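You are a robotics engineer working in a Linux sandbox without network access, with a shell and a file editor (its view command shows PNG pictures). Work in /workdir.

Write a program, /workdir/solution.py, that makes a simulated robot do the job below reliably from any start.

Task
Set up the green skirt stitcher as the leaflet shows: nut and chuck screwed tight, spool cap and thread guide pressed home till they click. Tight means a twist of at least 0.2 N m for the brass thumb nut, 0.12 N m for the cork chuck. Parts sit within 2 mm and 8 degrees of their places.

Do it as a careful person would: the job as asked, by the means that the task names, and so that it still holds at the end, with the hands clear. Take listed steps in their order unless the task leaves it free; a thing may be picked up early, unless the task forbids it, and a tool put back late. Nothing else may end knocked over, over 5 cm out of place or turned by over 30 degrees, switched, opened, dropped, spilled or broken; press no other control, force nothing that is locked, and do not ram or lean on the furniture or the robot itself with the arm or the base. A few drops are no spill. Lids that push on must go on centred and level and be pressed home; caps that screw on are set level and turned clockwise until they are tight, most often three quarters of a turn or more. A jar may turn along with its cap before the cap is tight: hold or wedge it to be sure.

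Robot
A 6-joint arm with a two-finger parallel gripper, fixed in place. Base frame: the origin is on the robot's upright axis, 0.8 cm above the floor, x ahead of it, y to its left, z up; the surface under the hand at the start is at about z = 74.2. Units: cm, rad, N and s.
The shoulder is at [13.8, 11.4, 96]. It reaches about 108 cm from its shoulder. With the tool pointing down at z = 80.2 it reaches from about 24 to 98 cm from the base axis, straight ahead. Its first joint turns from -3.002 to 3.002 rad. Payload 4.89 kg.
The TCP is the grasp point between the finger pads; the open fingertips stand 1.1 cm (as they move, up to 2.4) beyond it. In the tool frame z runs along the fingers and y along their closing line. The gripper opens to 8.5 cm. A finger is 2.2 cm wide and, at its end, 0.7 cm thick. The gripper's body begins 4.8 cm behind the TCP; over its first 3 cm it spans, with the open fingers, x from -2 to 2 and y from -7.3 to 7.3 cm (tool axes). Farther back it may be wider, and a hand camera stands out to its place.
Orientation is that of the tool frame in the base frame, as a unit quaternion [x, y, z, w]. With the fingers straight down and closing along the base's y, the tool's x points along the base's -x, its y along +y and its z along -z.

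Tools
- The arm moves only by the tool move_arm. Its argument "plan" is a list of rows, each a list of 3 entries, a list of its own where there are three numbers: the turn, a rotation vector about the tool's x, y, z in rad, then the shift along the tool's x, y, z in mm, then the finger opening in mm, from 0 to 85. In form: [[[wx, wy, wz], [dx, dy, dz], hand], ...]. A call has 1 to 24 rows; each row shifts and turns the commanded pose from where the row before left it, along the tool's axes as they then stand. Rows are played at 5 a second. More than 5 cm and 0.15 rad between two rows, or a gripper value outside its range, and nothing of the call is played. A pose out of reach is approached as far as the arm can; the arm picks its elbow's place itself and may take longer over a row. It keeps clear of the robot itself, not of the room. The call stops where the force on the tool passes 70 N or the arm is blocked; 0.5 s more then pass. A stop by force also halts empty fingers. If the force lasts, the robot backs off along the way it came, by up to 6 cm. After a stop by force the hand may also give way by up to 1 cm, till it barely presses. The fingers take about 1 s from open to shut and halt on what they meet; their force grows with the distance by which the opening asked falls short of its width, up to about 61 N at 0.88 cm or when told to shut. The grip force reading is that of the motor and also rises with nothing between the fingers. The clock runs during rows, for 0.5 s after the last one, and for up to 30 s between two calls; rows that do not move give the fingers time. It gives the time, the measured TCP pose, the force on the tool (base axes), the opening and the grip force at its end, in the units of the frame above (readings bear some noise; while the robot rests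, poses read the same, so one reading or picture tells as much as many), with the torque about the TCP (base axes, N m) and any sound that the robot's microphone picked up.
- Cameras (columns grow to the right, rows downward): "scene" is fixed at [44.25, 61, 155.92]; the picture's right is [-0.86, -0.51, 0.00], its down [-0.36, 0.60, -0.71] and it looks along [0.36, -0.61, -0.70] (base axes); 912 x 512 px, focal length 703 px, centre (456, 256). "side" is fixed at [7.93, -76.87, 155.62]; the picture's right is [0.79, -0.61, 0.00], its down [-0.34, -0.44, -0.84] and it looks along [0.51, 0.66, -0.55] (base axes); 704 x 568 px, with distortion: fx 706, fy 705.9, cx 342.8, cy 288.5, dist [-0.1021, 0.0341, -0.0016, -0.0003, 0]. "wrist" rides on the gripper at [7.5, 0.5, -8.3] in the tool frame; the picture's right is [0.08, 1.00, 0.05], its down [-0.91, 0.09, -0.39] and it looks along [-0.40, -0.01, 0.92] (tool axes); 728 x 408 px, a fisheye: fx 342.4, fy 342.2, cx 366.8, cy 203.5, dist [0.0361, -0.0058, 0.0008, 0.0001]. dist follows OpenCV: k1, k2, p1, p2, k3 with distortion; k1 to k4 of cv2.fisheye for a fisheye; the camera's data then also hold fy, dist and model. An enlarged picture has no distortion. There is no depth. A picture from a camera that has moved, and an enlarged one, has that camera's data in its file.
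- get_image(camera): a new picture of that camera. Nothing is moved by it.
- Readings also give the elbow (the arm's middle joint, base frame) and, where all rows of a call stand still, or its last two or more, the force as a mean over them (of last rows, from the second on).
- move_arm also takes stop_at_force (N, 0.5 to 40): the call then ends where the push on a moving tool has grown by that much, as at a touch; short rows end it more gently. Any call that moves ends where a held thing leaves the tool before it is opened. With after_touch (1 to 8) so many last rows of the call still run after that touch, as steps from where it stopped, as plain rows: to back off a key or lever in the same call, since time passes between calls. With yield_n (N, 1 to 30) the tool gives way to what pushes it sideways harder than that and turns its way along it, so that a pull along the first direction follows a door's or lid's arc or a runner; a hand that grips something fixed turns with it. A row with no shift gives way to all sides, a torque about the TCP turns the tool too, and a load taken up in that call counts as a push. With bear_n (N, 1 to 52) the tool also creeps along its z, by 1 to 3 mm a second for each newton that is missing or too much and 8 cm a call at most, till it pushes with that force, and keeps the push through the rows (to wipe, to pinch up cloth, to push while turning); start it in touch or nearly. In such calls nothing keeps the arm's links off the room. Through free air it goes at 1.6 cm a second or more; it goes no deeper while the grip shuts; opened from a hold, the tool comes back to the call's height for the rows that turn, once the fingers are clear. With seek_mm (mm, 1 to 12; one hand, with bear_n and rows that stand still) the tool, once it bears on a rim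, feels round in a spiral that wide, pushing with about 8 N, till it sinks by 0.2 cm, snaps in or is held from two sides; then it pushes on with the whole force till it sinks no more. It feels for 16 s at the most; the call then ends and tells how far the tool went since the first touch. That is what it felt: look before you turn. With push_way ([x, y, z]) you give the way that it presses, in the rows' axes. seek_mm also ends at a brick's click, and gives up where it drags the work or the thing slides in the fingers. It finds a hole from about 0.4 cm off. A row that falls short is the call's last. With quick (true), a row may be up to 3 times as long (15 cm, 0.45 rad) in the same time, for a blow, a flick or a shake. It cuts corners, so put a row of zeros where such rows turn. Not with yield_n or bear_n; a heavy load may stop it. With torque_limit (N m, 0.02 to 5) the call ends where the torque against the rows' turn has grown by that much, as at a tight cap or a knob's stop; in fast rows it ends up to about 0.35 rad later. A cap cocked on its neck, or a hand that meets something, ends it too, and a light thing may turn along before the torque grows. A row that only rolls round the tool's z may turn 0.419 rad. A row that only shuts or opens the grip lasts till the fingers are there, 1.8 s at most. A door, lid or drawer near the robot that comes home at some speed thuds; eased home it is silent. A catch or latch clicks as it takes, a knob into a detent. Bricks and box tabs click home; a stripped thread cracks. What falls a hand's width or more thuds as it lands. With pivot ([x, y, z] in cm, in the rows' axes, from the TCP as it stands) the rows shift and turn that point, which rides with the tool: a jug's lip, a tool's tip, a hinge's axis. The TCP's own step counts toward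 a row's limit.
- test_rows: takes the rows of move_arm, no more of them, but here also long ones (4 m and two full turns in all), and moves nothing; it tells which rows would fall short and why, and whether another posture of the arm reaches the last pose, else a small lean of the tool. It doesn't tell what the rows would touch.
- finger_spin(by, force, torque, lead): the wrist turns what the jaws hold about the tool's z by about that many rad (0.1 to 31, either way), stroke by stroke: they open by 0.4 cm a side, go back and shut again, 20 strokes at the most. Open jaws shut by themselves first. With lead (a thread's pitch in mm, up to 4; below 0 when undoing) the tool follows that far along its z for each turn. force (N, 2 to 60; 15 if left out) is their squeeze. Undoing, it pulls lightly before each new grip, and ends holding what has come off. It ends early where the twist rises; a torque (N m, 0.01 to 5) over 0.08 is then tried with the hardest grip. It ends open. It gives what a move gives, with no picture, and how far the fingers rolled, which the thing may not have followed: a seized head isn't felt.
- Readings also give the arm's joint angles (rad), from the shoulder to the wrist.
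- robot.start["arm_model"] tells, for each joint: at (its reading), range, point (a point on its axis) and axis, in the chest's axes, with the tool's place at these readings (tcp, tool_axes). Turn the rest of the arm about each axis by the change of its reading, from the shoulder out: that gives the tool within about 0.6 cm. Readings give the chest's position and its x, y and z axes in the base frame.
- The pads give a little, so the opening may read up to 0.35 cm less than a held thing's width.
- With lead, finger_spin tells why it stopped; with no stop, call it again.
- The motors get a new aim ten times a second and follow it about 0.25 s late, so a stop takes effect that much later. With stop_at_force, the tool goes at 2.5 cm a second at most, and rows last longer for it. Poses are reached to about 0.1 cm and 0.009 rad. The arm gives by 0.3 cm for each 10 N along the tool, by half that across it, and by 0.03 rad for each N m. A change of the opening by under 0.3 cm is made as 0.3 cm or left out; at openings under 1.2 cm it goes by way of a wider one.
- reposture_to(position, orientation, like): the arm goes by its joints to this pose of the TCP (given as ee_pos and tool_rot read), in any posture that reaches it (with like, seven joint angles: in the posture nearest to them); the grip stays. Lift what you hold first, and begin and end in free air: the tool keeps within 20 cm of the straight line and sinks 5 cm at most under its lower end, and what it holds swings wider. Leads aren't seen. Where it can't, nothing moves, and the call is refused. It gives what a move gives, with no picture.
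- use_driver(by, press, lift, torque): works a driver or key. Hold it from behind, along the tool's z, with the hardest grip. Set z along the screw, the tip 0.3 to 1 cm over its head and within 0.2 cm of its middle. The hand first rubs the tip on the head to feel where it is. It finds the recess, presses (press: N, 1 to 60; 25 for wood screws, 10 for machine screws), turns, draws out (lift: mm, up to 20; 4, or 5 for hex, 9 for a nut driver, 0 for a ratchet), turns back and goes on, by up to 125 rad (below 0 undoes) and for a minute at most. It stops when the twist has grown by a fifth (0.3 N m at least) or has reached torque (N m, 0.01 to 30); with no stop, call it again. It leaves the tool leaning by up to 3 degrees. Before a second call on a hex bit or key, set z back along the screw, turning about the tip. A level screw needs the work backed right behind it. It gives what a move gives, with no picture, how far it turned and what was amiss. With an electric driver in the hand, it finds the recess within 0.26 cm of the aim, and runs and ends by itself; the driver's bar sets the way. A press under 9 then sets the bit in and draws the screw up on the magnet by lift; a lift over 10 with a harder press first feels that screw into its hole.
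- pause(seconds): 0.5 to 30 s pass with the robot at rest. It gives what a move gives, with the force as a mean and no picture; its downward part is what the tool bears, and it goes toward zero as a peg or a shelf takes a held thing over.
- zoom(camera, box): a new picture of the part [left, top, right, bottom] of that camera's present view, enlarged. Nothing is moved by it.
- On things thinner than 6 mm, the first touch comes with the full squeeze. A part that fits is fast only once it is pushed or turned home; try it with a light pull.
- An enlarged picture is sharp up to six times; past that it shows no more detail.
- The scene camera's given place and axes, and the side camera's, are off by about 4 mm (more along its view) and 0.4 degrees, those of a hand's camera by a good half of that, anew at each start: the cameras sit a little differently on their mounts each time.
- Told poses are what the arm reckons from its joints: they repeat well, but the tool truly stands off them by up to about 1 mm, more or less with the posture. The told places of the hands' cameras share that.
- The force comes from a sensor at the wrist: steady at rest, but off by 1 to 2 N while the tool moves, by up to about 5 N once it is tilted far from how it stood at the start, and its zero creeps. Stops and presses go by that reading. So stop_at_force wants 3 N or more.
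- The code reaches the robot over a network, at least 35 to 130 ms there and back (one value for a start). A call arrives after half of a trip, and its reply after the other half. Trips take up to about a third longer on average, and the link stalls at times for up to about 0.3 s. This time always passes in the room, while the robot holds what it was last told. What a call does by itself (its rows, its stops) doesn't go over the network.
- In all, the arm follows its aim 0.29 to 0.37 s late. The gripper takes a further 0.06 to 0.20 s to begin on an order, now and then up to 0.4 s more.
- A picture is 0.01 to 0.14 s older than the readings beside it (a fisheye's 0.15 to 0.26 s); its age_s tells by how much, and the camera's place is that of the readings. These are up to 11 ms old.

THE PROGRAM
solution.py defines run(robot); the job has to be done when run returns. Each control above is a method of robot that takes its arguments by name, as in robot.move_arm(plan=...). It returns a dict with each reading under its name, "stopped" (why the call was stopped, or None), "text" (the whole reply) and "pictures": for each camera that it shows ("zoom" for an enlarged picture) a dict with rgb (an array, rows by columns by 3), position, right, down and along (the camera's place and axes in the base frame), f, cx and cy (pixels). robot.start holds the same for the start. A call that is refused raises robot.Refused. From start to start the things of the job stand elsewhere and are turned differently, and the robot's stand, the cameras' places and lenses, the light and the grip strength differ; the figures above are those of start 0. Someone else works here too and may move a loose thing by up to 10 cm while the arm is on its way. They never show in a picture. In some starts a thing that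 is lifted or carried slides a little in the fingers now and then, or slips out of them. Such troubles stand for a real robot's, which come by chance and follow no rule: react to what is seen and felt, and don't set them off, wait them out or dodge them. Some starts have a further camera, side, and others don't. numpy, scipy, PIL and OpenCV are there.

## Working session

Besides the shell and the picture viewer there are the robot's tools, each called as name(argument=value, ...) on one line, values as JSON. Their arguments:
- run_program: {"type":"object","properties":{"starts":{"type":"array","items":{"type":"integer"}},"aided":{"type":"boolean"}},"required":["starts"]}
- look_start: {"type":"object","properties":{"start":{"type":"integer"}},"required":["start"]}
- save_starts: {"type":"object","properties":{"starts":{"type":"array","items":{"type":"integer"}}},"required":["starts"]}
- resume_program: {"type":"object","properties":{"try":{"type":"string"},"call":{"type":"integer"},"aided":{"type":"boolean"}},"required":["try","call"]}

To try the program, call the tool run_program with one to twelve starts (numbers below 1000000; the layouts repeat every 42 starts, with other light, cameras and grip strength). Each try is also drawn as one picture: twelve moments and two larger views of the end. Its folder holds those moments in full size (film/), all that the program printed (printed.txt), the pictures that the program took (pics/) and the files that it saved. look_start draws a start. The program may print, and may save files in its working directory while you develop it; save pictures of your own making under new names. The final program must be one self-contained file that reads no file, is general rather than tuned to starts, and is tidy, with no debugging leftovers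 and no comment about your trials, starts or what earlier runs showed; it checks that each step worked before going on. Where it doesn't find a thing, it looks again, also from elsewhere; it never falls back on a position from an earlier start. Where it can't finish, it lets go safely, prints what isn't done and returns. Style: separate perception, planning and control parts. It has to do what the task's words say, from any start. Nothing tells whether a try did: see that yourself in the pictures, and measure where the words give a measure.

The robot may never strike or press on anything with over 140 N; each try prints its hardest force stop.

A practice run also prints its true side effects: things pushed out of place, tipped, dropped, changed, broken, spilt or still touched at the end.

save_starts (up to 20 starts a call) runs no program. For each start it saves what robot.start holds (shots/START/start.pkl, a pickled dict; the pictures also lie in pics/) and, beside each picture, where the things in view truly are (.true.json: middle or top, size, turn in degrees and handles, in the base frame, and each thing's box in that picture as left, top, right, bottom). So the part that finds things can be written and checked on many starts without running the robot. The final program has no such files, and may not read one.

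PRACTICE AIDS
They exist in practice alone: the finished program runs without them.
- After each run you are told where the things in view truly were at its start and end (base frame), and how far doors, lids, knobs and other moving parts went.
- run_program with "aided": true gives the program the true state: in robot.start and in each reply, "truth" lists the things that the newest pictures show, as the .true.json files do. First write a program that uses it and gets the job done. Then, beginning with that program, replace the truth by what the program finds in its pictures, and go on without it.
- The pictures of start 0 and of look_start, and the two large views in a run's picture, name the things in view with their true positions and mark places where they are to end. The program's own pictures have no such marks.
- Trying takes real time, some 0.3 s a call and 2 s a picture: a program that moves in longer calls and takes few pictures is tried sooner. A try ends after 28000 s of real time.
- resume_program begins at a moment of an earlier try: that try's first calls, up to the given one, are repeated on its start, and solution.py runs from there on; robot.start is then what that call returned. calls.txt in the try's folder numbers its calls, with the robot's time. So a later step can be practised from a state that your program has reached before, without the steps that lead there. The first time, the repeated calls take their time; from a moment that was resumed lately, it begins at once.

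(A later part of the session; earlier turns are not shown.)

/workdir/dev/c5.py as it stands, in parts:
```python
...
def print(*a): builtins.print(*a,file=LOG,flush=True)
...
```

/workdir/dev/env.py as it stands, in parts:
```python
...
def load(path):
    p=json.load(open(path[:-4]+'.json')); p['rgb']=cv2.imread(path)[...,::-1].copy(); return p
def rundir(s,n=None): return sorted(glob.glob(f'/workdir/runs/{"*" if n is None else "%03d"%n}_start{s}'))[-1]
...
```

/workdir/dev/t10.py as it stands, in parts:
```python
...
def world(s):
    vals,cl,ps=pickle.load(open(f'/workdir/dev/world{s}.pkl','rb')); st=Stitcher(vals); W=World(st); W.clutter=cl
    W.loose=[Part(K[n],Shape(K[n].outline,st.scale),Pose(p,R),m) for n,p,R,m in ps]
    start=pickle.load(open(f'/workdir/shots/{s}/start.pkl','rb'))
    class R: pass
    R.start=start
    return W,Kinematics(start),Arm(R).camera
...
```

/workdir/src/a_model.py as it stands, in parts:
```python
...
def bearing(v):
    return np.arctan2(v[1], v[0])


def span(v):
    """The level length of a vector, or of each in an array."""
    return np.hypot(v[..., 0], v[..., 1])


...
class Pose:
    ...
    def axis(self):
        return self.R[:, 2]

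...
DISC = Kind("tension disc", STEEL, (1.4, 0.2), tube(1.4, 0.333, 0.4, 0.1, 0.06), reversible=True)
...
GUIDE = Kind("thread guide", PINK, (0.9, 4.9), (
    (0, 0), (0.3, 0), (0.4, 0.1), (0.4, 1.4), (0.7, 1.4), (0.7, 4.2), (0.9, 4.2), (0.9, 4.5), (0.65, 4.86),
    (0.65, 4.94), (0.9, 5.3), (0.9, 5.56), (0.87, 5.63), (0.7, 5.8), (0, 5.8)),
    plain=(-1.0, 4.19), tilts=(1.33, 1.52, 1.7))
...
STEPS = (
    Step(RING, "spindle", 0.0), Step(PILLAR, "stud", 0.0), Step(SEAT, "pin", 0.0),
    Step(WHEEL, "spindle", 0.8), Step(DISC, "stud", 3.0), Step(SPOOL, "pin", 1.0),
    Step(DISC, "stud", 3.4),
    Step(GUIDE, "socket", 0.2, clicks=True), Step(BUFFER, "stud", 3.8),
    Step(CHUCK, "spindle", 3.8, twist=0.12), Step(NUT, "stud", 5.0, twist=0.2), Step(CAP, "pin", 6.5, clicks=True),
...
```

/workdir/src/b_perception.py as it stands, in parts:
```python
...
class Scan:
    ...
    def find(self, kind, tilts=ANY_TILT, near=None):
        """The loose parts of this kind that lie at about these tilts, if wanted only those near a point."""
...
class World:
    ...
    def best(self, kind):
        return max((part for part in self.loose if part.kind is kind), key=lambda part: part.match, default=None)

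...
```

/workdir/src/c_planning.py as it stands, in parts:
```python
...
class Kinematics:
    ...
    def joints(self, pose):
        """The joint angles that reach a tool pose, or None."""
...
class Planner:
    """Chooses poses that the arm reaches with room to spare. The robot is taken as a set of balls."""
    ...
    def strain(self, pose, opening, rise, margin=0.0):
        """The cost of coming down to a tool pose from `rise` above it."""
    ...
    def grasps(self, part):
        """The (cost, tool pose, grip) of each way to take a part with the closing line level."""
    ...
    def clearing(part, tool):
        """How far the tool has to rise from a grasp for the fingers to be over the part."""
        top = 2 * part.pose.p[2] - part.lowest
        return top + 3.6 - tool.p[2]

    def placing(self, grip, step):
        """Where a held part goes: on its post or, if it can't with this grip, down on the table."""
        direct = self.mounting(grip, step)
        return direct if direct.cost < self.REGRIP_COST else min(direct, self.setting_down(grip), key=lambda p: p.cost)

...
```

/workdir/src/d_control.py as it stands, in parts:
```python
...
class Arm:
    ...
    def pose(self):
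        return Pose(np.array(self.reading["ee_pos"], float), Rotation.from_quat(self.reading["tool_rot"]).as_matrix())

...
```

```bash
cd /workdir; cat src/c_planning.py src/d_control.py
```

```text
# ======================================================================================
# Planning
# ======================================================================================

def tool_axes(heading, lean=0.0):
    """Fingers down with the camera behind `heading`, then pointed ahead by `lean`."""
    return turn(UP * heading) @ turn([0.0, -lean, 0.0]) @ np.diag([-1.0, 1.0, -1.0])


def tip_reach(opening):
    """How far the fingertips stand beyond the TCP; they swing on 5.7 cm links."""
    return 2.4 - 5.715 + np.sqrt(5.715 ** 2 - (opening / 2 - 0.6) ** 2)


class Kinematics:
    """The arm in its elbow-up posture, with link lengths taken from the robot's own model."""
    STRAIGHTEST_ELBOW = 0.16

    def __init__(self, start):
        model = start["arm_model"]
        moving = [0, 1, 3, 4, 5, 6]
        points, axes = np.array(model["point"])[moving], np.array(model["axis"])[moving]
        self.limits = np.array(model["range"])[moving] + [0.05, -0.05]
        self.limits[2, 0] = self.STRAIGHTEST_ELBOW
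        self.root = points[0] + start["chest position"]
        self.upper = np.linalg.norm(np.cross(points[2] - points[1], axes[1]))
        self.fore = np.linalg.norm(np.cross(points[3] - points[2], axes[1]))
        self.aside = (points[4] - points[0]) @ axes[1]
        self.wrist = (points[4] - points[5]) @ axes[4]
        self.hand = (model["tcp"] - points[4]) @ axes[5]

    def heading(self, point):
        """The first joint's angle with the wrist over this point."""
        out = point - self.root
        return bearing(out) - np.arcsin(min(self.aside / max(span(out), 1e-6), 1.0))

    def joints(self, pose):
        """The joint angles that reach a tool pose, or None."""
        wrist = pose.p - self.hand * pose.axis
        first = self.heading(wrist)
        ahead, aside = level(first), level(first + np.pi / 2)
        link = unit(np.cross(pose.axis, aside))
        out = wrist - self.wrist * link - self.root
        x, z = out @ ahead, out[2]
        cosine = (x * x + z * z - self.upper ** 2 - self.fore ** 2) / (2 * self.upper * self.fore)
        if abs(cosine) > 1:
            return None
        elbow = np.arccos(cosine)
        shoulder = np.arctan2(x, z) - np.arctan2(self.fore * np.sin(elbow), self.upper + self.fore * cosine)
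        pitch = np.arctan2(-link[2], link @ ahead)
        roll = np.arctan2(np.cross(pose.R[:, 0], link) @ pose.axis, -link @ pose.R[:, 0])
        angles = np.array([first, shoulder, elbow, shoulder + elbow - pitch, np.arccos(pose.axis @ aside), roll])
        return angles if np.all((angles >= self.limits[:, 0]) & (angles <= self.limits[:, 1])) else None

    def chain(self, angles):
        """The tool pose at these joint angles, and the arm's corners from the elbow outward."""
        first, shoulder, elbow, bend, swivel, roll = angles
        ahead, aside = level(first), level(first + np.pi / 2)
        pitch = shoulder + elbow - bend
        link = ahead * np.cos(pitch) - UP * np.sin(pitch)
        axis = aside * np.cos(swivel) + np.cross(aside, link) * np.sin(swivel)
        corners = self.root + np.cumsum([
            self.upper * (ahead * np.sin(shoulder) + UP * np.cos(shoulder)),
            self.fore * (ahead * np.sin(shoulder + elbow) + UP * np.cos(shoulder + elbow)),
            self.aside * aside, self.wrist * link], 0)
        x = -link * np.cos(roll) - np.cross(axis, link) * np.sin(roll)
        return Pose(corners[-1] + self.hand * axis, np.column_stack([x, np.cross(axis, x), axis])), corners

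    def sweep(self, start, goal):
        """Joint angles on the way from one set to another, a few cm of the tool's travel apart."""
        count = int(np.max(np.abs(goal - start) * [22, 22, 14, 8, 8, 4])) + 1
        return list(np.linspace(start, goal, count + 1)[1:])

    def raised(self, pose, height):
        """The joint angles with the tool lifted to at least this height, and drawn in if need be."""
        lifted = pose.shifted(UP * max(height - pose.p[2], 0.0))
        inward = -level(bearing(pose.p - self.root))
        choices = (self.joints(lifted.shifted(inward * distance)) for distance in np.arange(0.0, 30.0, 0.5))
        return next((angles for angles in choices if angles is not None), None)


@dataclass(frozen=True, eq=False)
class Grip:
    """A part between the pads, with its pose in the tool frame."""
    part: Part
    width: float

    @property
    def opening(self):
        """The opening that frees the part."""
        return self.width + 1.1


@dataclass(frozen=True, eq=False)
class Placing:
    """Where the tool lets go of a part: on its post, or on the table for a new grip."""
    cost: float
    tool: Pose
    on_post: bool


class Planner:
    """Chooses poses that the arm reaches with room to spare. The robot is taken as a set of balls."""
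    HALF_PAD = 1.1
    HOVER = 1.0
    LEANS = (0.0, 0.2, -0.2, 0.4, -0.4, 0.6, -0.6, 0.78, -0.78, 0.95, -0.95)
    ROUND = np.linspace(0, 2 * np.pi, 24, endpoint=False)
    REGRIP_COST = 3.0

    def __init__(self, kinematics, camera, world):
        self.kinematics, self.camera, self.stitcher = kinematics, camera, world.stitcher
        self.table, self.points = world.stitcher.table, world.obstacles()
        self.obstacles = cKDTree(self.points[self.points[:, 2] > self.table + 0.3])
        self.hands = {}

    def hand(self, opening):
        """Balls (x, y, z, radius) in the tool frame: those of the fingers, and those of the body."""
        if opening not in self.hands:
            y, tip = opening / 2, tip_reach(max(opening - 1.0, 0.0))
            finger = [(x, y + 0.35, tip - back, 0.38) for x in (-0.78, -0.26, 0.26, 0.78)
                      for back in (0.33, 0.85, 1.35, 1.85)]
            finger += [ball for x in (-0.55, 0.55) for ball in (
                (x, y + 0.65, tip - 2.6, 0.65), (x, y + 0.9, tip - 3.5, 0.9), (x, y + 1.8, tip - 4.8, 1.3),
                (2 * x, y / 2 + 1.6, -4.0, 0.9))]
            finger += [(0, y / 2 + 3.7, -5.0, 1.6), (0, 1.0, -6.8, 2.0)]
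            body = [(0, 5.6, -7.0, 1.8), (0, -5.6, -7.0, 1.8), (-4.0, 0, -10.0, 2.5), (5.0, 0, -12.0, 2.0),
                    (*(self.camera.p - 1.6 * self.camera.axis), 2.4), *((0, 0, z, 3.9) for z in range(-23, -10, 3))]
            self.hands[opening] = np.concatenate([finger, np.multiply(finger, [1, -1, 1, 1])]), np.array(body)
        return self.hands[opening]

    def crowding(self, angles, opening, load=None, margin=0.0):
        """A cost for the lack of room: 0 with enough of it, about 5 where something is touched."""
        pose, corners = self.kinematics.chain(angles)
        fingers, body = self.hand(opening)
        links, _ = join([segment(a, b, 4.0) for a, b in zip(corners, corners[1:])])
        groups = [(pose.outward(fingers[:, :3]), fingers[:, 3], 0.5), (pose.outward(body[:, :3]), body[:, 3], 1.5),
                  (links, 4.2, 2.0), (corners[1:], 5.5, 2.0)]
        if load is not None:
            groups.append((pose.outward(load), 0.0, 0.5))
        cost = 0.0
        for centres, radii, wanted in groups:
            distances = self.obstacles.query(centres, distance_upper_bound=np.max(radii) + wanted + margin)[0]
            over_table = np.where((radii > 0.4) | (margin > 0), centres[:, 2] - self.table, np.inf)
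            lack = max(1 - np.min(np.minimum(distances, over_table) - radii) / (wanted + margin), 0.0)
            cost += lack ** 2 + 20 * max(lack - 0.8, 0.0)
        return cost

    def strain(self, pose, opening, rise, margin=0.0):
        """The cost of coming down to a tool pose from `rise` above it."""
        angles = self.kinematics.joints(pose)
        above = None if angles is None else self.kinematics.joints(pose.shifted(UP * rise))
        if above is None:
            return np.inf
        stretch = max(0.55 - min(angles[2], above[2]), 0.0)
        wrist = 0.01 * angles[5] ** 2 + max(abs(angles[5]) - 2.6, 0.0) + 4 * max(abs(np.cos(angles[4])) - 0.75, 0.0)
        return 6 * stretch ** 2 + wrist + self.crowding(angles, opening, margin=margin)

    def cheapest(self, options, opening, rise, margin=0.0):
        """The best of some (cost, tool pose) options, with its strain added."""
        best = (np.inf, None)
        for cost, pose in sorted(options, key=first):
            if cost >= best[0]:
                break
            best = min(best, (cost + self.strain(pose, opening, rise, margin), pose), key=first)
        return best

    def route(self, start, goal, opening, grip=None):
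        """Three legs of tool poses from joint angles to a pose: up, across just clear of everything, down."""
        kinematics = self.kinematics
        here, load = kinematics.chain(start)[0], grip.part.skin[::8] if grip else None
        best = (np.inf, None)
        for height in (6, 8, 10, 12, 14, 16, 18, 21, 25, 30, 36):
            ends = [kinematics.raised(pose, self.table + height) for pose in (here, goal)]
            if any(angles is None for angles in ends):
                continue
            across = ends[:1] + kinematics.sweep(*ends)
            cost = max(self.crowding(angles, opening, load, 1.5) for angles in across)
            best = min(best, (cost + 0.001 * height, across), key=first)
            if cost < 0.02:
                break
        if best[1] is None:
            raise Setback("there is no way to the next pose")
        poses = [kinematics.chain(angles)[0] for angles in best[1]]
        return poses[:1], poses[1:], [goal]

    def vantage(self, target, distance, side):
        """Three tool poses for a scan of the target; `side` turns the line of sight about the vertical."""
        ahead = self.kinematics.heading(target) + side
        options = []
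        for aside in np.linspace(-np.pi, np.pi, 12, endpoint=False):
            for slant in np.arange(0.25, 1.2, 0.1):
                axes = tool_axes(ahead + aside, slant - 0.3)
                eye = target - distance * tool_axes(ahead + aside, slant)[:, 2]
                options.append((slant + 0.4 * abs(aside), Pose(eye - axes @ self.camera.p, axes)))
        best = (np.inf, None)
        for cost, pose in sorted(options, key=first):
            if cost >= best[0]:
                break
            poses = [pose.shifted(pose.R @ offset) for offset in circle(0.08 * distance, 0.0, 3)[0]]
            best = min(best, (cost + max(self.strain(each, 8.5, 0.0, 1.5) for each in poses), poses), key=first)
        if best[1] is None:
            raise Setback("a place can't be looked at")
        return best[1]

    def grasps(self, part):
        """The (cost, tool pose, grip) of each way to take a part with the closing line level."""
        radius, height = np.array(part.kind.grip) * self.stitcher.scale
        axis = part.pose.axis
        upright = span(axis) < 0.1
        start = (self.kinematics.heading(part.pose.p) if upright else bearing(axis)) + np.pi / 2
        floor = max(part.lowest + min(0.5 * part.shape.height - 0.35, 0.12), self.table + 0.02)
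        for closing in map(level, start + self.ROUND):
            along = closing @ axis
            if abs(along) < 0.27:
                cost, width, middle = 12 * along ** 2, 2 * radius, part.foot + axis * height
                squared = part.pointed(unit(axis - along * closing))
            elif abs(along) > 0.96:
                cost, width, middle = 0.5 + 25 * (1 - abs(along)), part.shape.height, part.pose.p
                squared = part.pointed(np.sign(along) * closing)
            else:
                continue
            for lean in self.LEANS:
                axes = tool_axes(bearing(closing) - np.pi / 2, lean)
                corner = self.HALF_PAD * (np.cos(lean) + abs(np.sin(lean)))
                pad = middle + UP * max(floor + corner - middle[2], 0.0)
                tool = Pose(pad + axes[:, 2] * (self.HALF_PAD - tip_reach(width)), axes)
                yield cost + lean ** 2, tool, Grip(squared.moved(tool.inverse()), width)

    def grasp(self, part, step):
        """The tool pose and grip that take a part best, given where it has to go next."""
        ways = [part] + [part.pointed(-part.pose.axis)] * bool(part.kind.reversible and part.tilt > 1.0)
        picks = [(cost + self.strain(tool, grip.opening, self.clearing(part, tool)), tool, grip)
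                 for way in ways for cost, tool, grip in self.grasps(way)]
        best, onward = (np.inf, None, None), {}
        for cost, tool, grip in sorted(picks, key=first):
            if cost >= best[0]:
                break
            hold = tuple(np.round(grip.part.pose.axis, 1))
            if hold not in onward:
                onward[hold] = self.placing(grip, step).cost
            best = min(best, (cost + onward[hold], tool, grip), key=first)
        if best[1] is None:
            raise Setback(f"the {part.kind.name} is out of reach")
        return best[1:]

    @staticmethod
    def clearing(part, tool):
        """How far the tool has to rise from a grasp for the fingers to be over the part."""
        top = 2 * part.pose.p[2] - part.lowest
        return top + 3.6 - tool.p[2]

    def placing(self, grip, step):
        """Where a held part goes: on its post or, if it can't with this grip, down on the table."""
        direct = self.mounting(grip, step)
        return direct if direct.cost < self.REGRIP_COST else min(direct, self.setting_down(grip), key=lambda p: p.cost)

    def spun(self, grip, middle, axis):
        """The (cost, tool pose) options, all round the vertical, that give a held part this middle and tilt."""
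        for spin in self.ROUND:
            axes = turn(UP * spin) @ swing(axis, UP)
            lean = angle_between(axes[:, 2], -UP)
            if lean < 1.05:
                yield 1.5 * lean ** 2, Pose(middle - axes @ grip.part.pose.p, axes)

    def mounting(self, grip, step):
        home = self.stitcher.seated(step)
        depth = self.stitcher.post_top(step.post)[2] - home.lowest
        options = [(cost + 0.4 * gap, tool) for gap in (0.2, 0.8, 1.4, 1.9) if gap < depth - 0.5
                   for cost, tool in self.spun(grip, home.pose.p + UP * gap, grip.part.pose.axis)]
        return Placing(*self.cheapest(options, grip.opening, depth + self.HOVER), True)

    def setting_down(self, grip):
        """A free spot for a held part: standing if the grip allows, else on its side."""
        held, tip = grip.part, tip_reach(grip.width)
        ups = [(self.REGRIP_COST, held.pose.axis)]
        if span(held.pose.axis) > 0.3:
            ups.append((2 * self.REGRIP_COST, unit(held.pose.axis * held.pose.axis[2] - UP)))
        solid = np.concatenate([held.skin, [(x, 0.0, tip) for x in (-self.HALF_PAD, self.HALF_PAD)]])
        options = [(extra + spot_cost + cost, tool) for spot_cost, spot in self.free_spots for extra, up in ups
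                   for cost, tool in self.spun(grip, spot - UP * np.min((solid - held.pose.p) @ up), up)]
        return Placing(*self.cheapest(options, grip.opening, 4.0), False)

    @cached_property
    def free_spots(self):
        """The (cost, point) of a few bare places on the table that are easy to reach."""
        spots = np.array([self.stitcher.point([along, across, -PLATE_THICKNESS])
                          for along in range(-32, 33, 2) for across in range(-22, 15, 2)])
        room = cKDTree(self.points[:, :2]).query(spots[:, :2])[0]
        costs = 0.4 * np.maximum(10 - room, 0) + ((span(spots - self.kinematics.root) - 64) / 30) ** 2
        order = [i for i in np.argsort(costs) if room[i] > 7]
        return [(costs[order[i]], spots[order[i]]) for i in sorted(thinned(spots[order], 8.0))[:4]]

    def over(self, tips, opening):
        """The upright tool pose with the most room that has its fingertips at this point."""
        options = [(0.0, Pose(tips + UP * tip_reach(opening), tool_axes(heading))) for heading in self.ROUND]
        _, tool = self.cheapest(options, opening, 3.0)
        if tool is None:
            raise Setback("a post is out of reach")
        return tool


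# ======================================================================================
# Control
# ======================================================================================

class Arm:
    """Moves the tool, keeps the latest readings and takes the hand camera's pictures."""
    MOST_ROWS = 24

    def __init__(self, robot):
        self.robot = robot
        self.reading = robot.start
        self.opening = min(self.width, 8.5)
        self.settled = True
        self.mount = np.zeros(6)
        self.lens = robot.start["pictures"]["wrist"]
        self.camera = self.pose.inverse() @ View(self.lens).told

    @property
    def pose(self):
        return Pose(np.array(self.reading["ee_pos"], float), Rotation.from_quat(self.reading["tool_rot"]).as_matrix())

    @property
    def width(self):
        return self.reading["gripper_width"]

    def call(self, control, **arguments):
        self.reading = getattr(self.robot, control)(**arguments)
        self.settled = control == "pause"
        return self.reading

    def play(self, rows, **options):
        """Plays (turn, shift) rows; tells whether all of them ran."""
        plan = [[list(map(float, spin)), [10 * float(d) for d in shift], 10 * float(self.opening)]
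                for spin, shift in rows]
        for first in range(0, len(plan), self.MOST_ROWS):
            if self.call("move_arm", plan=plan[first:first + self.MOST_ROWS], **options)["stopped"]:
                return False
        return True

    def follow(self, poses, step=4.0, **options):
        """Goes through the poses in straight lines, at most `step` cm a row."""
        rows, here = [], self.pose
        for pose in poses:
            change = here.inverse() @ pose
            spin = turn_vector(change.R)
            count = int(max(np.linalg.norm(change.p) / step, np.linalg.norm(spin) / 0.145)) + 1
            rows += [(spin / count, change.p @ turn(spin * i / count) / count) for i in range(count)]
            here = pose
        return self.play(rows, **options)

    def slide(self, shift, step=2.0, **options):
        """Shifts the tool without turning it."""
        return self.follow([self.pose.shifted(shift)], step, **options)

    def set_opening(self, opening):
        self.opening = float(np.clip(opening, 0.0, 8.5))
        self.play([(np.zeros(3), np.zeros(3))] * 2)

    def settle(self):
        if not self.settled:
            self.call("pause", seconds=0.7)

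    def look(self, points):
        """An enlarged hand-camera picture that holds these points."""
        self.settle()
        lens, local = self.lens, nudged(self.pose @ self.camera, self.mount).inward(points)
        matrix = np.array([[lens["f"], 0, lens["cx"]], [0, lens.get("fy", lens["f"]), lens["cy"]], [0, 0, 1]])
        flat = local[:, :2] / np.maximum(local[:, 2:], 1.0)
        middle, half = (flat.max(0) + flat.min(0)) / 2, max(np.ptp(flat, axis=0).max() / 2, 0.18)
        corners = np.c_[middle + half * np.array([[-1, -1], [1, -1], [-1, 1], [1, 1]]), np.ones(4)][None]
        model = cv2.fisheye if lens.get("model") == "fisheye" else cv2
        distortion = np.array(lens.get("dist", np.zeros(4)), float)
        pixels = model.projectPoints(corners, np.zeros(3), np.zeros(3), matrix, distortion)[0].reshape(4, 2)
        size = np.array(lens["rgb"].shape[1::-1])
        low, high = np.sort(pixels, 0)[1:3]
        low = np.clip(low, 0, size - 40)
        box = np.r_[low, np.clip(high, low + 40, size)]
        return View(self.robot.zoom(camera="wrist", box=[int(b) for b in box])["pictures"]["zoom"], self.mount)

    def look_at(self, point, radius):
        across = (self.pose @ self.camera).R[:, :2].T * radius
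        return self.look(np.r_[point + across, point - across])
```

```bash
cd /workdir; for f in env.py c5.py t8.py t10.py xh.py x1.py x2.py; do echo "#### $f"; cat dev/$f; done
```

```text
#### env.py
import glob, json, pickle, sys, os
import numpy as np
np.set_printoptions(suppress=True,linewidth=200)
for f in sorted(glob.glob('/workdir/src/[a-e]_*.py')): exec(compile(open(f).read(),f,'exec'))
from lib0 import montage
def load(path):
    p=json.load(open(path[:-4]+'.json')); p['rgb']=cv2.imread(path)[...,::-1].copy(); return p
def rundir(s,n=None): return sorted(glob.glob(f'/workdir/runs/{"*" if n is None else "%03d"%n}_start{s}'))[-1]
def zooms(d): return [load(f) for f in sorted(glob.glob(d+'/pics/*_zoom.png'),key=lambda f:int(os.path.basename(f).split('_')[0]))]
def dots(im,px,col=(0,255,0),r=6):
    for p in px:
        if np.abs(p).max()<5000: cv2.circle(im,(int(p[0]*8),int(p[1]*8)),r,col,-1,cv2.LINE_AA,3)
    return im
def dataset(s,n=14):
    d=rundir(s,n); L=pickle.load(open(d+'/log.pkl','rb')); st=Stitcher(L['values']); z=[View(p,st.mount) for p in zooms(d)]
    return L,st,z[:9],[z[9+3*i:12+3*i] for i in range(8)],[z[33+3*i:36+3*i] for i in range(len(L['order']))]
def cloudmap(st,P,k=9,top=12):
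    Q=st.pose.inward(P); Q[:,2]=P[:,2]-st.table; Q=Q[np.argsort(Q[:,2])]
    im=np.full((76*k,130*k,3),255,np.uint8); c=cv2.applyColorMap((np.sqrt(np.clip(Q[:,2]/top,0,1))*255).astype(np.uint8)[:,None],cv2.COLORMAP_TURBO)[:,0,::-1]
    for q,cc in zip(Q,c): cv2.circle(im,(int((q[0]+65)*k),int((40-q[1])*k)),1,tuple(int(x) for x in cc),-1)
    return im
#### c5.py

import pickle,builtins
LOG=open('log.txt','w')
np.set_printoptions(suppress=True,linewidth=200)
def print(*a): builtins.print(*a,file=LOG,flush=True)
def run(robot):
    arm=Arm(robot); kin=Kinematics(robot.start); seen={}
    def go(pose):
        a,b=np.delete(arm.reading['joint angles'],2),kin.joints(pose)
        n=int(np.abs(b-a).max()/0.4)+1
        arm.follow([kin.chain(a+(b-a)*(i+1)/n)[0] for i in range(n)])
        for t in arm.reading.get('truth',[]): seen[(t['name'],tuple(t['centre']))]=t
    plate=find_plate(View(robot.start['pictures']['scene']),76.4)
    h=kin.heading(plate.p); views=[]; corners=[]
    rim=np.array([[sx*17,sy*8,0] for sx in(-1,1) for sy in(-1,1)])
    P=plate.p+UP*22
    for y in (0,1.6,-1.6):
        go(Pose(P,tool_axes(h+y))); v=arm.look(plate.outward(rim))
        if y==0: plate=find_plate(v,76.4)
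        plate2,c=find_label(v,plate); views.append(v); corners.append(c)
    st=Stitcher.from_labels(views,corners,plate2)
    st,m=st.refined(views,(8,5,3,2))
    arm.opening=2.0
    go(Pose(st.point(BARE_PLATE)+UP*13,tool_axes(st.values[3]+np.pi/2)))
    arm.slide(-UP*8.5); ok=arm.slide(-UP*3.6,0.16,stop_at_force=4)
    touched=arm.pose.p[2]-tip_reach(arm.width)
    arm.slide(UP*11); arm.opening=8.5
    st,m=st.refined(views,(3,2),touched); arm.mount=st.mount
    for name in POSTS:
        H=Stitcher.POST_SHAPES[name].height
        for y in ((0,) if name!='stud' else (0,2.0,-2.0)):
            go(Pose(st.on_post(name,12),tool_axes(h+y))); views.append(arm.look_at(st.on_post(name,H/2),6))
    st,m=st.refined(views,(10,6,3,2),touched); arm.mount=st.mount
    def scan(T,dist,slant0,radius):
        for slant in np.arange(slant0,1.2,0.05):
            hd=kin.heading(T); R=tool_axes(hd,slant-0.3); eye=T+dist*(UP*np.cos(slant)-level(hd)*np.sin(slant))
            ps=[Pose(eye-R@arm.camera.p+tool_axes(hd,slant)@level(a)*dist*.08,R) for a in (0,2.1,4.2)]; qs=[kin.joints(p) for p in ps]
            if all(q is not None and q[2]>0.4 for q in qs): break
        for p in ps: go(p); arm.look_at(T,radius)
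    for u,v in [(-34,-15),(-34,13),(-11,13),(-11,-15),(11,-15),(11,13),(34,13),(34,-15)]:
        scan(st.pose.outward([u,v,-1.6]),46,0.25,23)
    for t in robot.start['truth']: seen[(t['name'],tuple(t['centre']))]=t
    names={k.name for k in (RING,PILLAR,SEAT,DISC,BUFFER,WHEEL,SPOOL,GUIDE,CHUCK,NUT,CAP)}|{'steel washer','rubber foot','feather holder'}
    order=sorted([t for t in seen.values() if t['name'] in names and abs(st.pose.inward(t['centre'])[0])<50],key=lambda t:st.pose.inward(t['centre'])[0])
    for t in order: scan(np.array(t['centre']),26,0.25,10)
    pickle.dump(dict(values=st.values,touched=touched,truth=list(seen.values()),order=order,start={k:v for k,v in robot.start.items() if k!='pictures'}),open('log.pkl','wb'))
#### t8.py
import sys,time; sys.path.insert(0,'/workdir/dev')
from env import *
cv2.setNumThreads(1)
def one(s):
    L,st,cal,sur,clo=dataset(s); white=st.white(cal[:3]); W=World(st); t=time.time(); out=[]
    def near(p):
        tt=min(L['truth'],key=lambda t:np.linalg.norm(p.pose.p-t['centre'])); e=np.linalg.norm(p.pose.p-tt['centre']); return tt,e,tt['name']==p.kind.name and e<.5 and abs(np.degrees(p.tilt)-tt['tilt'])<8
    scans=[Scan(v,st,white) for v in sur]
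    for sc in scans:
        W.note_edges(sc.points)
        for k in KINDS:
            for p in sc.find(k): W.note_part(p)
    for k in KINDS:
        if W.best(k) is None:
            out.append('any '+k.name)
            for sc in scans:
                for p in sc.find(k,True): W.note_part(p)
    out.append('survey %d ok, %.0fs'%(sum(near(p)[2] for p in W.loose),time.time()-t))
    for p in W.loose:
        tt,e,ok=near(p)
        if not ok: out.append('FALSE %s m%.2f tilt%.2f near %s %.1f'%(p.kind.name,p.match,p.tilt,tt['name'],e))
    K={k.name:k for k in KINDS}; K.update({'steel washer':DISC}); t=time.time(); ms=[]
    for tt,v in zip(L['order'],clo):
        sc=Scan(v,st,white); ps=sc.find(K[tt['name']],True,np.array(tt['centre'])); W.note_edges(sc.points)
        p=max(ps,key=lambda p:p.match,default=None)
        ms.append(tt['name'].split()[-1]+(' none' if p is None else ' %.2f'%p.match+('' if near(p)[2] else ' BAD tilt %.2f e %.2f'%(p.tilt,near(p)[1]))))
    print(s,out,'\n   ',', '.join(sorted(ms)),'%.0fs'%(time.time()-t)); pickle.dump((st.values,W.clutter,[(p.kind.name,p.pose.p,p.pose.R,p.match) for p in W.loose]),open(f'/workdir/dev/world{s}.pkl','wb'))
if __name__=='__main__':
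    from multiprocessing import Pool
    Pool(2).map(one,[int(a) for a in sys.argv[1:]])
#### t10.py
import sys,time; sys.path.insert(0,'/workdir/dev')
from env import *
K={k.name:k for k in KINDS}
def world(s):
    vals,cl,ps=pickle.load(open(f'/workdir/dev/world{s}.pkl','rb')); st=Stitcher(vals); W=World(st); W.clutter=cl
    W.loose=[Part(K[n],Shape(K[n].outline,st.scale),Pose(p,R),m) for n,p,R,m in ps]
    start=pickle.load(open(f'/workdir/shots/{s}/start.pkl','rb'))
    class R: pass
    R.start=start
    return W,Kinematics(start),Arm(R).camera
if __name__=='__main__':
  for s in map(int,sys.argv[1:]):
    W,kin,cam=world(s); t=time.time(); out=[]
    for step in STEPS:
        part=W.best(step.kind)
        if part.tilt<.1: W.forget(part); part=part.pointed(UP); W.loose.append(part)
        o=step.kind.name.split()[-1]
        for i in range(4):
            pl=Planner(kin,cam,W); tool,grip=pl.grasp(part,step); c=pl.strain(tool,grip.opening,pl.clearing(part,tool)); W.forget(part)
            pl=Planner(kin,cam,W); P=pl.placing(grip,step)
            sl=lambda T: np.arcsin(-T.R[2,0])
            if c>.2 or P.cost>.4 or abs(sl(tool))>.1: o+='(r%.0f w%.1f lean%.1f c%.1f>%s lean%.1f c%.1f)'%(span(part.pose.p-kin.root),grip.width,sl(tool),c,'post' if P.on_post else 'table',sl(P.tool),P.cost)
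            if P.on_post: break
            part=grip.part.moved(P.tool); W.loose.append(part)
        W.mounted.append(W.stitcher.seated(step))
        if '(' in o: out.append(o)
    print(s,' '.join(out),'%.0fs'%(time.time()-t))
#### xh.py

import pickle,builtins
LOG=open('log.txt','w')
np.set_printoptions(suppress=True,linewidth=200)
def print(*a): builtins.print(*a,file=LOG,flush=True)
def setup(robot):
    global arm,kin
    arm=Arm.__new__(Arm); arm.robot=robot; arm.reading=robot.start; arm.opening=min(arm.width,8.5); arm.settled=False; arm.mount=np.zeros(6)
    arm.lens=robot.get_image(camera='wrist')['pictures']['wrist']; arm.camera=arm.pose.inverse()@View(arm.lens).told
    try: kin=Kinematics(robot.start)
    except Exception as e: print('no kin',e)
def rd(tag):
    r=arm.reading; print(tag,'t',r['time'],'p',np.round(r['ee_pos'],2),'j6',r['joint angles'][-1],'F',r['wrist_force'],'T',r['wrist_torque'],'w',r['gripper_width'],'gf',r['gripper_force'],'stop',(r['stopped'] or '')[:110],{k:v for k,v in r.items() if k not in('time','ee_pos','tool_rot','wrist_force','wrist_torque','gripper_width','gripper_force','stopped','text','truth','pictures','joint angles','elbow','chest position','chest axes','arm_model',"joints allow a turn about the tool's z of")})
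def go(pose):
    a,b=np.delete(arm.reading['joint angles'],2),kin.joints(pose)
    n=int(np.abs(b-a).max()/0.4)+1
    arm.follow([kin.chain(a+(b-a)*(i+1)/n)[0] for i in range(n)])
def tr(name): print('   TRUE',[(t['centre'],t['yaw'],t['tilt'],t['foot_top_z']) for t in arm.robot.get_image(camera='wrist')['truth'] if t['name']==name])
#### x1.py

import pickle,builtins
LOG=open('log.txt','w')
np.set_printoptions(suppress=True,linewidth=200)
def print(*a): builtins.print(*a,file=LOG,flush=True)
def run(robot):
    arm=Arm(robot); kin=Kinematics(robot.start)
    def rd(tag):
        r=arm.reading; print(tag,'t',r['time'],'p',np.round(r['ee_pos'],2),'F',r['wrist_force'],'T',r['wrist_torque'],'w',r['gripper_width'],'gf',r['gripper_force'],'stop',r['stopped'],{k:v for k,v in r.items() if k not in('time','ee_pos','tool_rot','wrist_force','wrist_torque','gripper_width','gripper_force','stopped','text','truth','pictures','joint angles','elbow','chest position','chest axes')})
    def go(pose):
        a,b=kin.joints(arm.pose),kin.joints(pose)
        n=int(np.abs(b-a).max()/0.4)+1
        arm.follow([kin.chain(a+(b-a)*(i+1)/n)[0] for i in range(n)])
    plate=find_plate(View(robot.start['pictures']['scene']),76.4)
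    h=kin.heading(plate.p); views=[]; corners=[]
    rim=np.array([[sx*17,sy*8,0] for sx in(-1,1) for sy in(-1,1)])
    P=plate.p+UP*22
    for y in (0,1.6,-1.6):
        go(Pose(P,tool_axes(h+y))); v=arm.look(plate.outward(rim))
        if y==0: plate=find_plate(v,76.4)
        plate2,c=find_label(v,plate); views.append(v); corners.append(c)
    st=Stitcher.from_labels(views,corners,plate2)
    st,m=st.refined(views,(8,5,3,2))
    arm.opening=2.0
    go(Pose(st.point(BARE_PLATE)+UP*13,tool_axes(st.values[3]+np.pi/2)))
    arm.slide(-UP*8.5); ok=arm.slide(-UP*3.6,0.16,stop_at_force=4)
    touched=arm.pose.p[2]-tip_reach(arm.width); rd('touch')
    arm.slide(UP*11); arm.opening=8.5
    st,m=st.refined(views,(3,2),touched); arm.mount=st.mount
    for name in POSTS:
        H=Stitcher.POST_SHAPES[name].height
        for y in ((0,) if name!='stud' else (0,2.0,-2.0)):
            go(Pose(st.on_post(name,12),tool_axes(h+y))); views.append(arm.look_at(st.on_post(name,H/2),6))
    st,m=st.refined(views,(10,6,3,2),touched); print(list(st.values),m.round(2)); arm.mount=st.mount
    s=st.scale; truth=list(robot.start['truth']); pickle.dump(dict(values=st.values,truth=truth),open('log.pkl','wb'))
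    cruise=st.table+15
    for kind,post,seat,tip in [(RING,'spindle',0,.15),(PILLAR,'stud',0,1.2),(SEAT,'pin',0,.15),(WHEEL,'spindle',.8,1.3),(DISC,'stud',3,-.1),(SPOOL,'pin',1,4.0),(DISC,'stud',3.4,-.1),(BUFFER,'stud',3.8,.2),(NUT,'stud',5.0,.3)]:
        t=[t for t in truth if t['name']==kind.name][0]; truth.remove(t); print('==',t)
        part=Part(kind,Shape(kind.outline,s),Pose(np.array(t['centre']),np.eye(3)))
        w=2*kind.band[0]*s; arm.opening=w+1.6
        R=tool_axes(kin.heading(part.pose.p))
        go(Pose(np.r_[part.pose.p[:2],cruise],R)); v1=arm.look_at(part.pose.p,6)
        arm.follow([Pose(part.foot+UP*(part.shape.height+3.2),R)],2); v2=arm.look_at(part.pose.p,5)
        part,m=fitted(part,[v1,v2],[.3,.3,.05,.001,.001],(10,6,3,2)); print('fit',part.pose.p.round(2),part.foot[2]-st.table,m)
        arm.follow([Pose(part.foot+UP*(tip*s+tip_reach(w)),R)],1); rd('down')
        arm.set_opening(w-.5); arm.settle(); rd('grip')
        hold=arm.pose.inverse()@part.pose; print('hold',hold.p.round(2))
        arm.slide(UP*(cruise+2-arm.pose.p[2])); rd('lift')
        H=Stitcher.POST_SHAPES[post].height
        R=tool_axes(st.values[3]+np.pi/2)
        def tool(hh): return Pose(st.on_post(post,hh)+UP*part.shape.height/2-R@hold.p,R)
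        go(Pose(np.r_[tool(0).p[:2],max(cruise+2,tool(H+2).p[2])],R)); arm.follow([tool(H+1.0)],1)
        arm.settle(); held=replace(part,pose=arm.pose@hold); v=arm.look_at(held.foot,4+part.shape.height/2)
        f,m=fitted(held,[v],[.1,.1,.05,.02,.02],(10,6,3,2)); h2=arm.pose.inverse()@f.pose; print('inhand',h2.p.round(2),h2.axis.round(3),m)
        err=f.foot-st.on_post(post,H+1); print('err',err.round(2))
        arm.slide(-err-UP*.7*s,.3); rd('trim')
        depth=(H+.3-seat)*s+(0.1 if kind not in(SEAT,DISC) else -0.7 if kind is SEAT else -.2)
        arm.slide(-UP*depth,max(.2,depth/24+.001),stop_at_force=6); rd('insert'); print('foot',(arm.pose@h2).p[2]-part.shape.height/2-st.on_post(post,seat)[2])
        if kind is NUT: break
        arm.set_opening(w+1.2); rd('open'); arm.slide(UP*(cruise-arm.pose.p[2])); arm.look_at(st.on_post(post,seat),6)
        print([t for t in robot.get_image(camera='wrist')['truth'] if t['name']==kind.name], st.on_post(post,seat).round(2))
#### x2.py
V=[68.24206637810472,19.007076089114037,75.88545481986375,-1.7066478833651324,0.9782355635083676,0.11574338430560173,0.19760886325804936,0,-0.001,-0.008,0.004]
def run(robot):
    setup(robot); st=Stitcher(V); arm.mount=st.mount; s=st.scale; w=3.52; arm.opening=3.02
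    for i in range(2): arm.slide(-UP*.11); rd('push')
    tr(CHUCK.name)
    for k in range(6):
        n=int((2.8-arm.reading['joint angles'][-1])/.2)
        ok=arm.play([([0,0,.2],np.zeros(3))]*min(n,24),torque_limit=0.1); rd('stroke'); tr(CHUCK.name)
        if not ok: break
        arm.set_opening(w+1); n=int((arm.reading['joint angles'][-1]+2.2)/.4); arm.play([([0,0,-.4],np.zeros(3))]*n); arm.slide(-UP*.11); arm.set_opening(w-.5); rd('regrip')
    print(arm.reading['text'])
    for i in range(10):
        arm.play([([0,0,0.04],np.zeros(3))]); rd('twist')
    tr(CHUCK.name); arm.set_opening(2.5)
    for i in range(14):
        arm.play([([0,0,0.04],np.zeros(3))]*2); rd('twist')
    tr(CHUCK.name)
```

```bash
cd /workdir; export OMP_NUM_THREADS=1 OPENBLAS_NUM_THREADS=1 PYTHONUNBUFFERED=1
python - <<'E'
p='dev/t8.py'; s=open(p).read()
s=s.replace("for p in sc.find(k): W","for p in sc.find(k,k.tilts): W").replace("sc.find(k,True): W","sc.find(k): W")
s=s.replace("ps=sc.find(K[tt['name']],True,np.array(tt['centre']))","ps=sc.find(K[tt['name']],[np.radians(tt['tilt'])],np.array(tt['centre']))")
open(p,'w').write(s)
E
time timeout 560 python dev/t8.py 0 3 5 8 13 14 15 18
```

```text
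0 ['survey 12 ok, 36s'] 
    buffer 0.77, cap 0.87, chuck 0.69, disc 0.71, disc 0.77, guide 0.64, nut 0.68, pillar 0.74, ring 0.79, seat 0.73, spool 0.73, washer none, wheel 0.66 13s
3 ['survey 12 ok, 47s', 'FALSE tension disc m0.59 tilt0.01 near peg board 0.6'] 
    buffer 0.75, cap 0.81, chuck 0.67, disc 0.61, disc 0.68, guide 0.65, nut 0.69, pillar 0.65, ring 0.63, seat 0.65, spool 0.70, washer none, wheel 0.66 12s
5 ['any brass thumb nut', 'survey 12 ok, 37s', 'FALSE spool seat m0.47 tilt0.17 near yellow disc 8.2', 'FALSE cork chuck m0.49 tilt0.31 near yellow disc 0.4'] 
    buffer 0.66, cap 0.82, chuck 0.60, disc 0.66, disc 0.66, guide 0.73, nut 0.68, pillar 0.70, ring 0.74, seat 0.72, spool 0.73, washer none, wheel 0.59 13s
8 ['survey 12 ok, 36s', 'FALSE tension disc m0.57 tilt0.09 near peg board 0.4', 'FALSE tension buffer m0.50 tilt0.07 near parts board 8.1'] 
    buffer 0.73, cap 0.79, chuck 0.63, disc 0.65, disc 0.67, guide 0.50, nut 0.66, pillar 0.68, ring 0.74, seat 0.73, spool 0.72, washer none, wheel 0.65 15s
13 ['survey 12 ok, 41s'] 
    buffer 0.72, cap 0.81, chuck 0.67, disc 0.65, disc 0.70, guide 0.74, nut 0.68, pillar 0.67, ring 0.70, seat 0.75, spool 0.69, washer none, wheel 0.65 13s
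14 ['survey 12 ok, 45s'] 
    buffer 0.65, cap 0.82, chuck 0.59, disc 0.68, disc 0.68, guide 0.59, nut 0.67, pillar 0.66, ring 0.68, seat 0.68, spool 0.70, washer none, wheel 0.59 12s
15 ['survey 12 ok, 46s'] 
    buffer 0.75, cap 0.86, chuck 0.67, disc 0.65, disc 0.72, guide 0.69, nut 0.67, pillar 0.73, ring 0.77, seat 0.71, spool 0.76, washer none, wheel 0.65 16s
18 ['survey 12 ok, 42s'] 
    buffer 0.75, cap 0.83, chuck 0.71, disc 0.67, disc 0.72, guide 0.64, nut 0.65, pillar 0.68, ring 0.71, seat 0.74, spool 0.71, washer none, wheel 0.60 15s
real	3m53.903s
user	7m29.972s
sys	0m4.448s
```

```bash
cd /workdir; export OMP_NUM_THREADS=1 OPENBLAS_NUM_THREADS=1 PYTHONUNBUFFERED=1
(timeout 500 python dev/t10.py 0 3 5 8 > /tmp/a.txt 2>&1 &) ; time timeout 500 python dev/t10.py 13 14 15 18; sleep 3; cat /tmp/a.txt
```

```text
0 seat(r93 w4.4 lean0.2 c0.0>post lean0.2 c0.2) spool(r103 w3.8 lean0.6 c0.0>post lean0.6 c0.6) guide(r79 w5.8 lean0.2 c0.0>table lean-0.0 c6.0)(r64 w1.8 lean-0.8 c0.0>post lean0.8 c1.0) 6sTraceback (most recent call last):
  File "/workdir/dev/t10.py", line 19, in <module>
    pl=Planner(kin,cam,W); tool,grip=pl.grasp(part,step); c=pl.strain(tool,grip.opening,pl.clearing(part,tool)); W.forget(part)
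                                     ~~~~~~~~^^^^^^^^^^^
  File "/workdir/src/c_planning.py", line 245, in grasp
    raise Setback(f"the {part.kind.name} is out of reach")
env.Setback: the thread guide is out of reach

real	0m4.030s
user	0m3.784s
sys	0m0.089s
```

```bash
cd /workdir; export OMP_NUM_THREADS=1; python - <<'E'
import sys; sys.path.insert(0,'dev')
from t10 import *
for s in (3,8):
    W,kin,cam=world(s); L=pickle.load(open(rundir(s,14)+'/log.pkl','rb'))
    for p in W.loose:
        if p.kind is DISC: print(s,p.pose.p.round(2),round(p.lowest-W.stitcher.table,2),round(p.match,2))
    for t in L['truth']:
        if t['name'] in('tension disc','peg board','steel washer'): print('   ',t)
E
```

```text
3 [64.31 47.34 77.12] 1.5 0.7
3 [79.82 35.36 76.77] 1.16 0.59
3 [70.59 45.77 77.31] 1.7 0.7
    {'name': 'tension disc', 'centre': [64.1, 47.2, 77.4], 'size': [2.9, 2.9, 0.4], 'yaw': -173.0, 'tilt': 0, 'foot_top_z': [77.2, 77.6]}
    {'name': 'tension disc', 'centre': [70.6, 45.7, 77.4], 'size': [2.9, 2.9, 0.4], 'yaw': -31.0, 'tilt': 0, 'foot_top_z': [77.2, 77.6]}
    {'name': 'steel washer', 'centre': [79.4, 35.3, 77.3], 'size': [2.8, 2.8, 0.2], 'yaw': 157.0, 'tilt': 0, 'foot_top_z': [77.2, 77.4]}
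    {'name': 'peg board', 'centre': [79.6, 35.9, 76.6], 'size': [5.4, 24.0, 2.4], 'yaw': -23.0, 'tilt': 0, 'foot_top_z': [75.4, 77.8]}
8 [64.84  8.85 77.52] 1.8 0.69
8 [65.37 15.48 77.39] 1.69 0.68
8 [58.88 -3.32 76.65] 0.87 0.57
    {'name': 'tension disc', 'centre': [65.3, 15.5, 77.5], 'size': [2.9, 2.9, 0.4], 'yaw': -108.0, 'tilt': 0, 'foot_top_z': [77.3, 77.7]}
    {'name': 'tension disc', 'centre': [64.8, 8.9, 77.5], 'size': [2.9, 2.9, 0.4], 'yaw': -79.0, 'tilt': 0, 'foot_top_z': [77.3, 77.7]}
    {'name': 'steel washer', 'centre': [58.7, -3.2, 77.3], 'size': [2.7, 2.7, 0.2], 'yaw': 71.0, 'tilt': 0, 'foot_top_z': [77.2, 77.4]}
    {'name': 'peg board', 'centre': [59.3, -3.4, 76.6], 'size': [5.2, 23.3, 2.3], 'yaw': -109.0, 'tilt': 0, 'foot_top_z': [75.5, 77.8]}
```

```bash
cd /workdir; export OMP_NUM_THREADS=1; cat /tmp/a.txt; python dev/t10.py 14 15 18; python - <<'E'
import sys; sys.path.insert(0,'dev')
from t10 import *
W,kin,cam=world(13); part=W.best(GUIDE); pl=Planner(kin,cam,W)
print(vars(kin))
print(part.pose.p, span(part.pose.p-kin.root), part.pose.axis, bearing(part.pose.axis)-bearing(part.pose.p-kin.root), part.lowest-W.stitcher.table)
for c,tool,grip in pl.grasps(part):
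    q=kin.joints(tool)
    if q is not None: print(round(c,2),grip.width,tool.axis.round(2),q.round(2),pl.strain(tool,grip.opening,pl.clearing(part,tool)), pl.placing(grip,STEPS[7]).cost)
E
```

```text
0 seat(r93 w4.4 lean0.2 c0.0>post lean0.2 c0.2) spool(r103 w3.8 lean0.6 c0.0>post lean0.6 c0.6) guide(r79 w5.8 lean0.2 c0.0>table lean-0.0 c6.0)(r64 w1.8 lean-0.8 c0.0>post lean0.8 c1.0) 6s
3 pillar(r94 w1.6 lean0.2 c0.0>post lean0.2 c0.1) seat(r74 w4.5 lean0.2 c0.0>post lean0.2 c0.3) guide(r76 w1.9 lean-0.4 c0.2>table lean-0.3 c6.2)(r64 w1.9 lean0.8 c0.0>post lean-0.8 c1.0) 6s
14 seat(r90 w4.4 lean0.2 c0.0>post lean0.2 c0.2) guide(r84 w1.8 lean0.6 c10.4>table lean0.4 c6.4)(r72 w1.8 lean-0.6 c0.0>post lean1.0 c1.5) chuck(r96 w3.6 lean0.2 c0.2>post lean0.2 c0.1) 6s
15 seat(r76 w4.6 lean-0.2 c0.0>post lean-0.2 c0.4) disc(r57 w2.9 lean0.2 c0.1>post lean0.2 c0.1) guide(r60 w1.9 lean-0.8 c0.0>post lean0.7 c0.9) 6s
18 ring(r98 w2.9 lean0.4 c0.0>post lean0.4 c0.4) wheel(r91 w2.7 lean0.2 c0.0>post lean0.2 c0.1) spool(r103 w3.6 lean0.6 c0.1>post lean0.6 c0.6) guide(r64 w1.7 lean-0.6 c0.0>post lean0.9 c1.2) 4s
{'limits': array([[-2.91706,  2.91706],
       [-1.60806,  1.90477],
       [ 0.16   ,  2.81234],
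       [-1.10192,  4.71475],
       [-2.91706,  2.91706],
       [-3.00433,  3.00433]]), 'root': array([ 6.,  0., 96.]), 'upper': np.float64(42.50234360187052), 'fore': np.float64(39.20333687969793), 'aside': np.float64(13.397323), 'wrist': np.float64(10.003093), 'hand': np.float64(24.210915)}
[81.78991135 73.0592626  75.54230148] 105.26996966799454 [0.99118704 0.1147341  0.0662143 ] -0.6518137942150533 -0.008976442352505387
```

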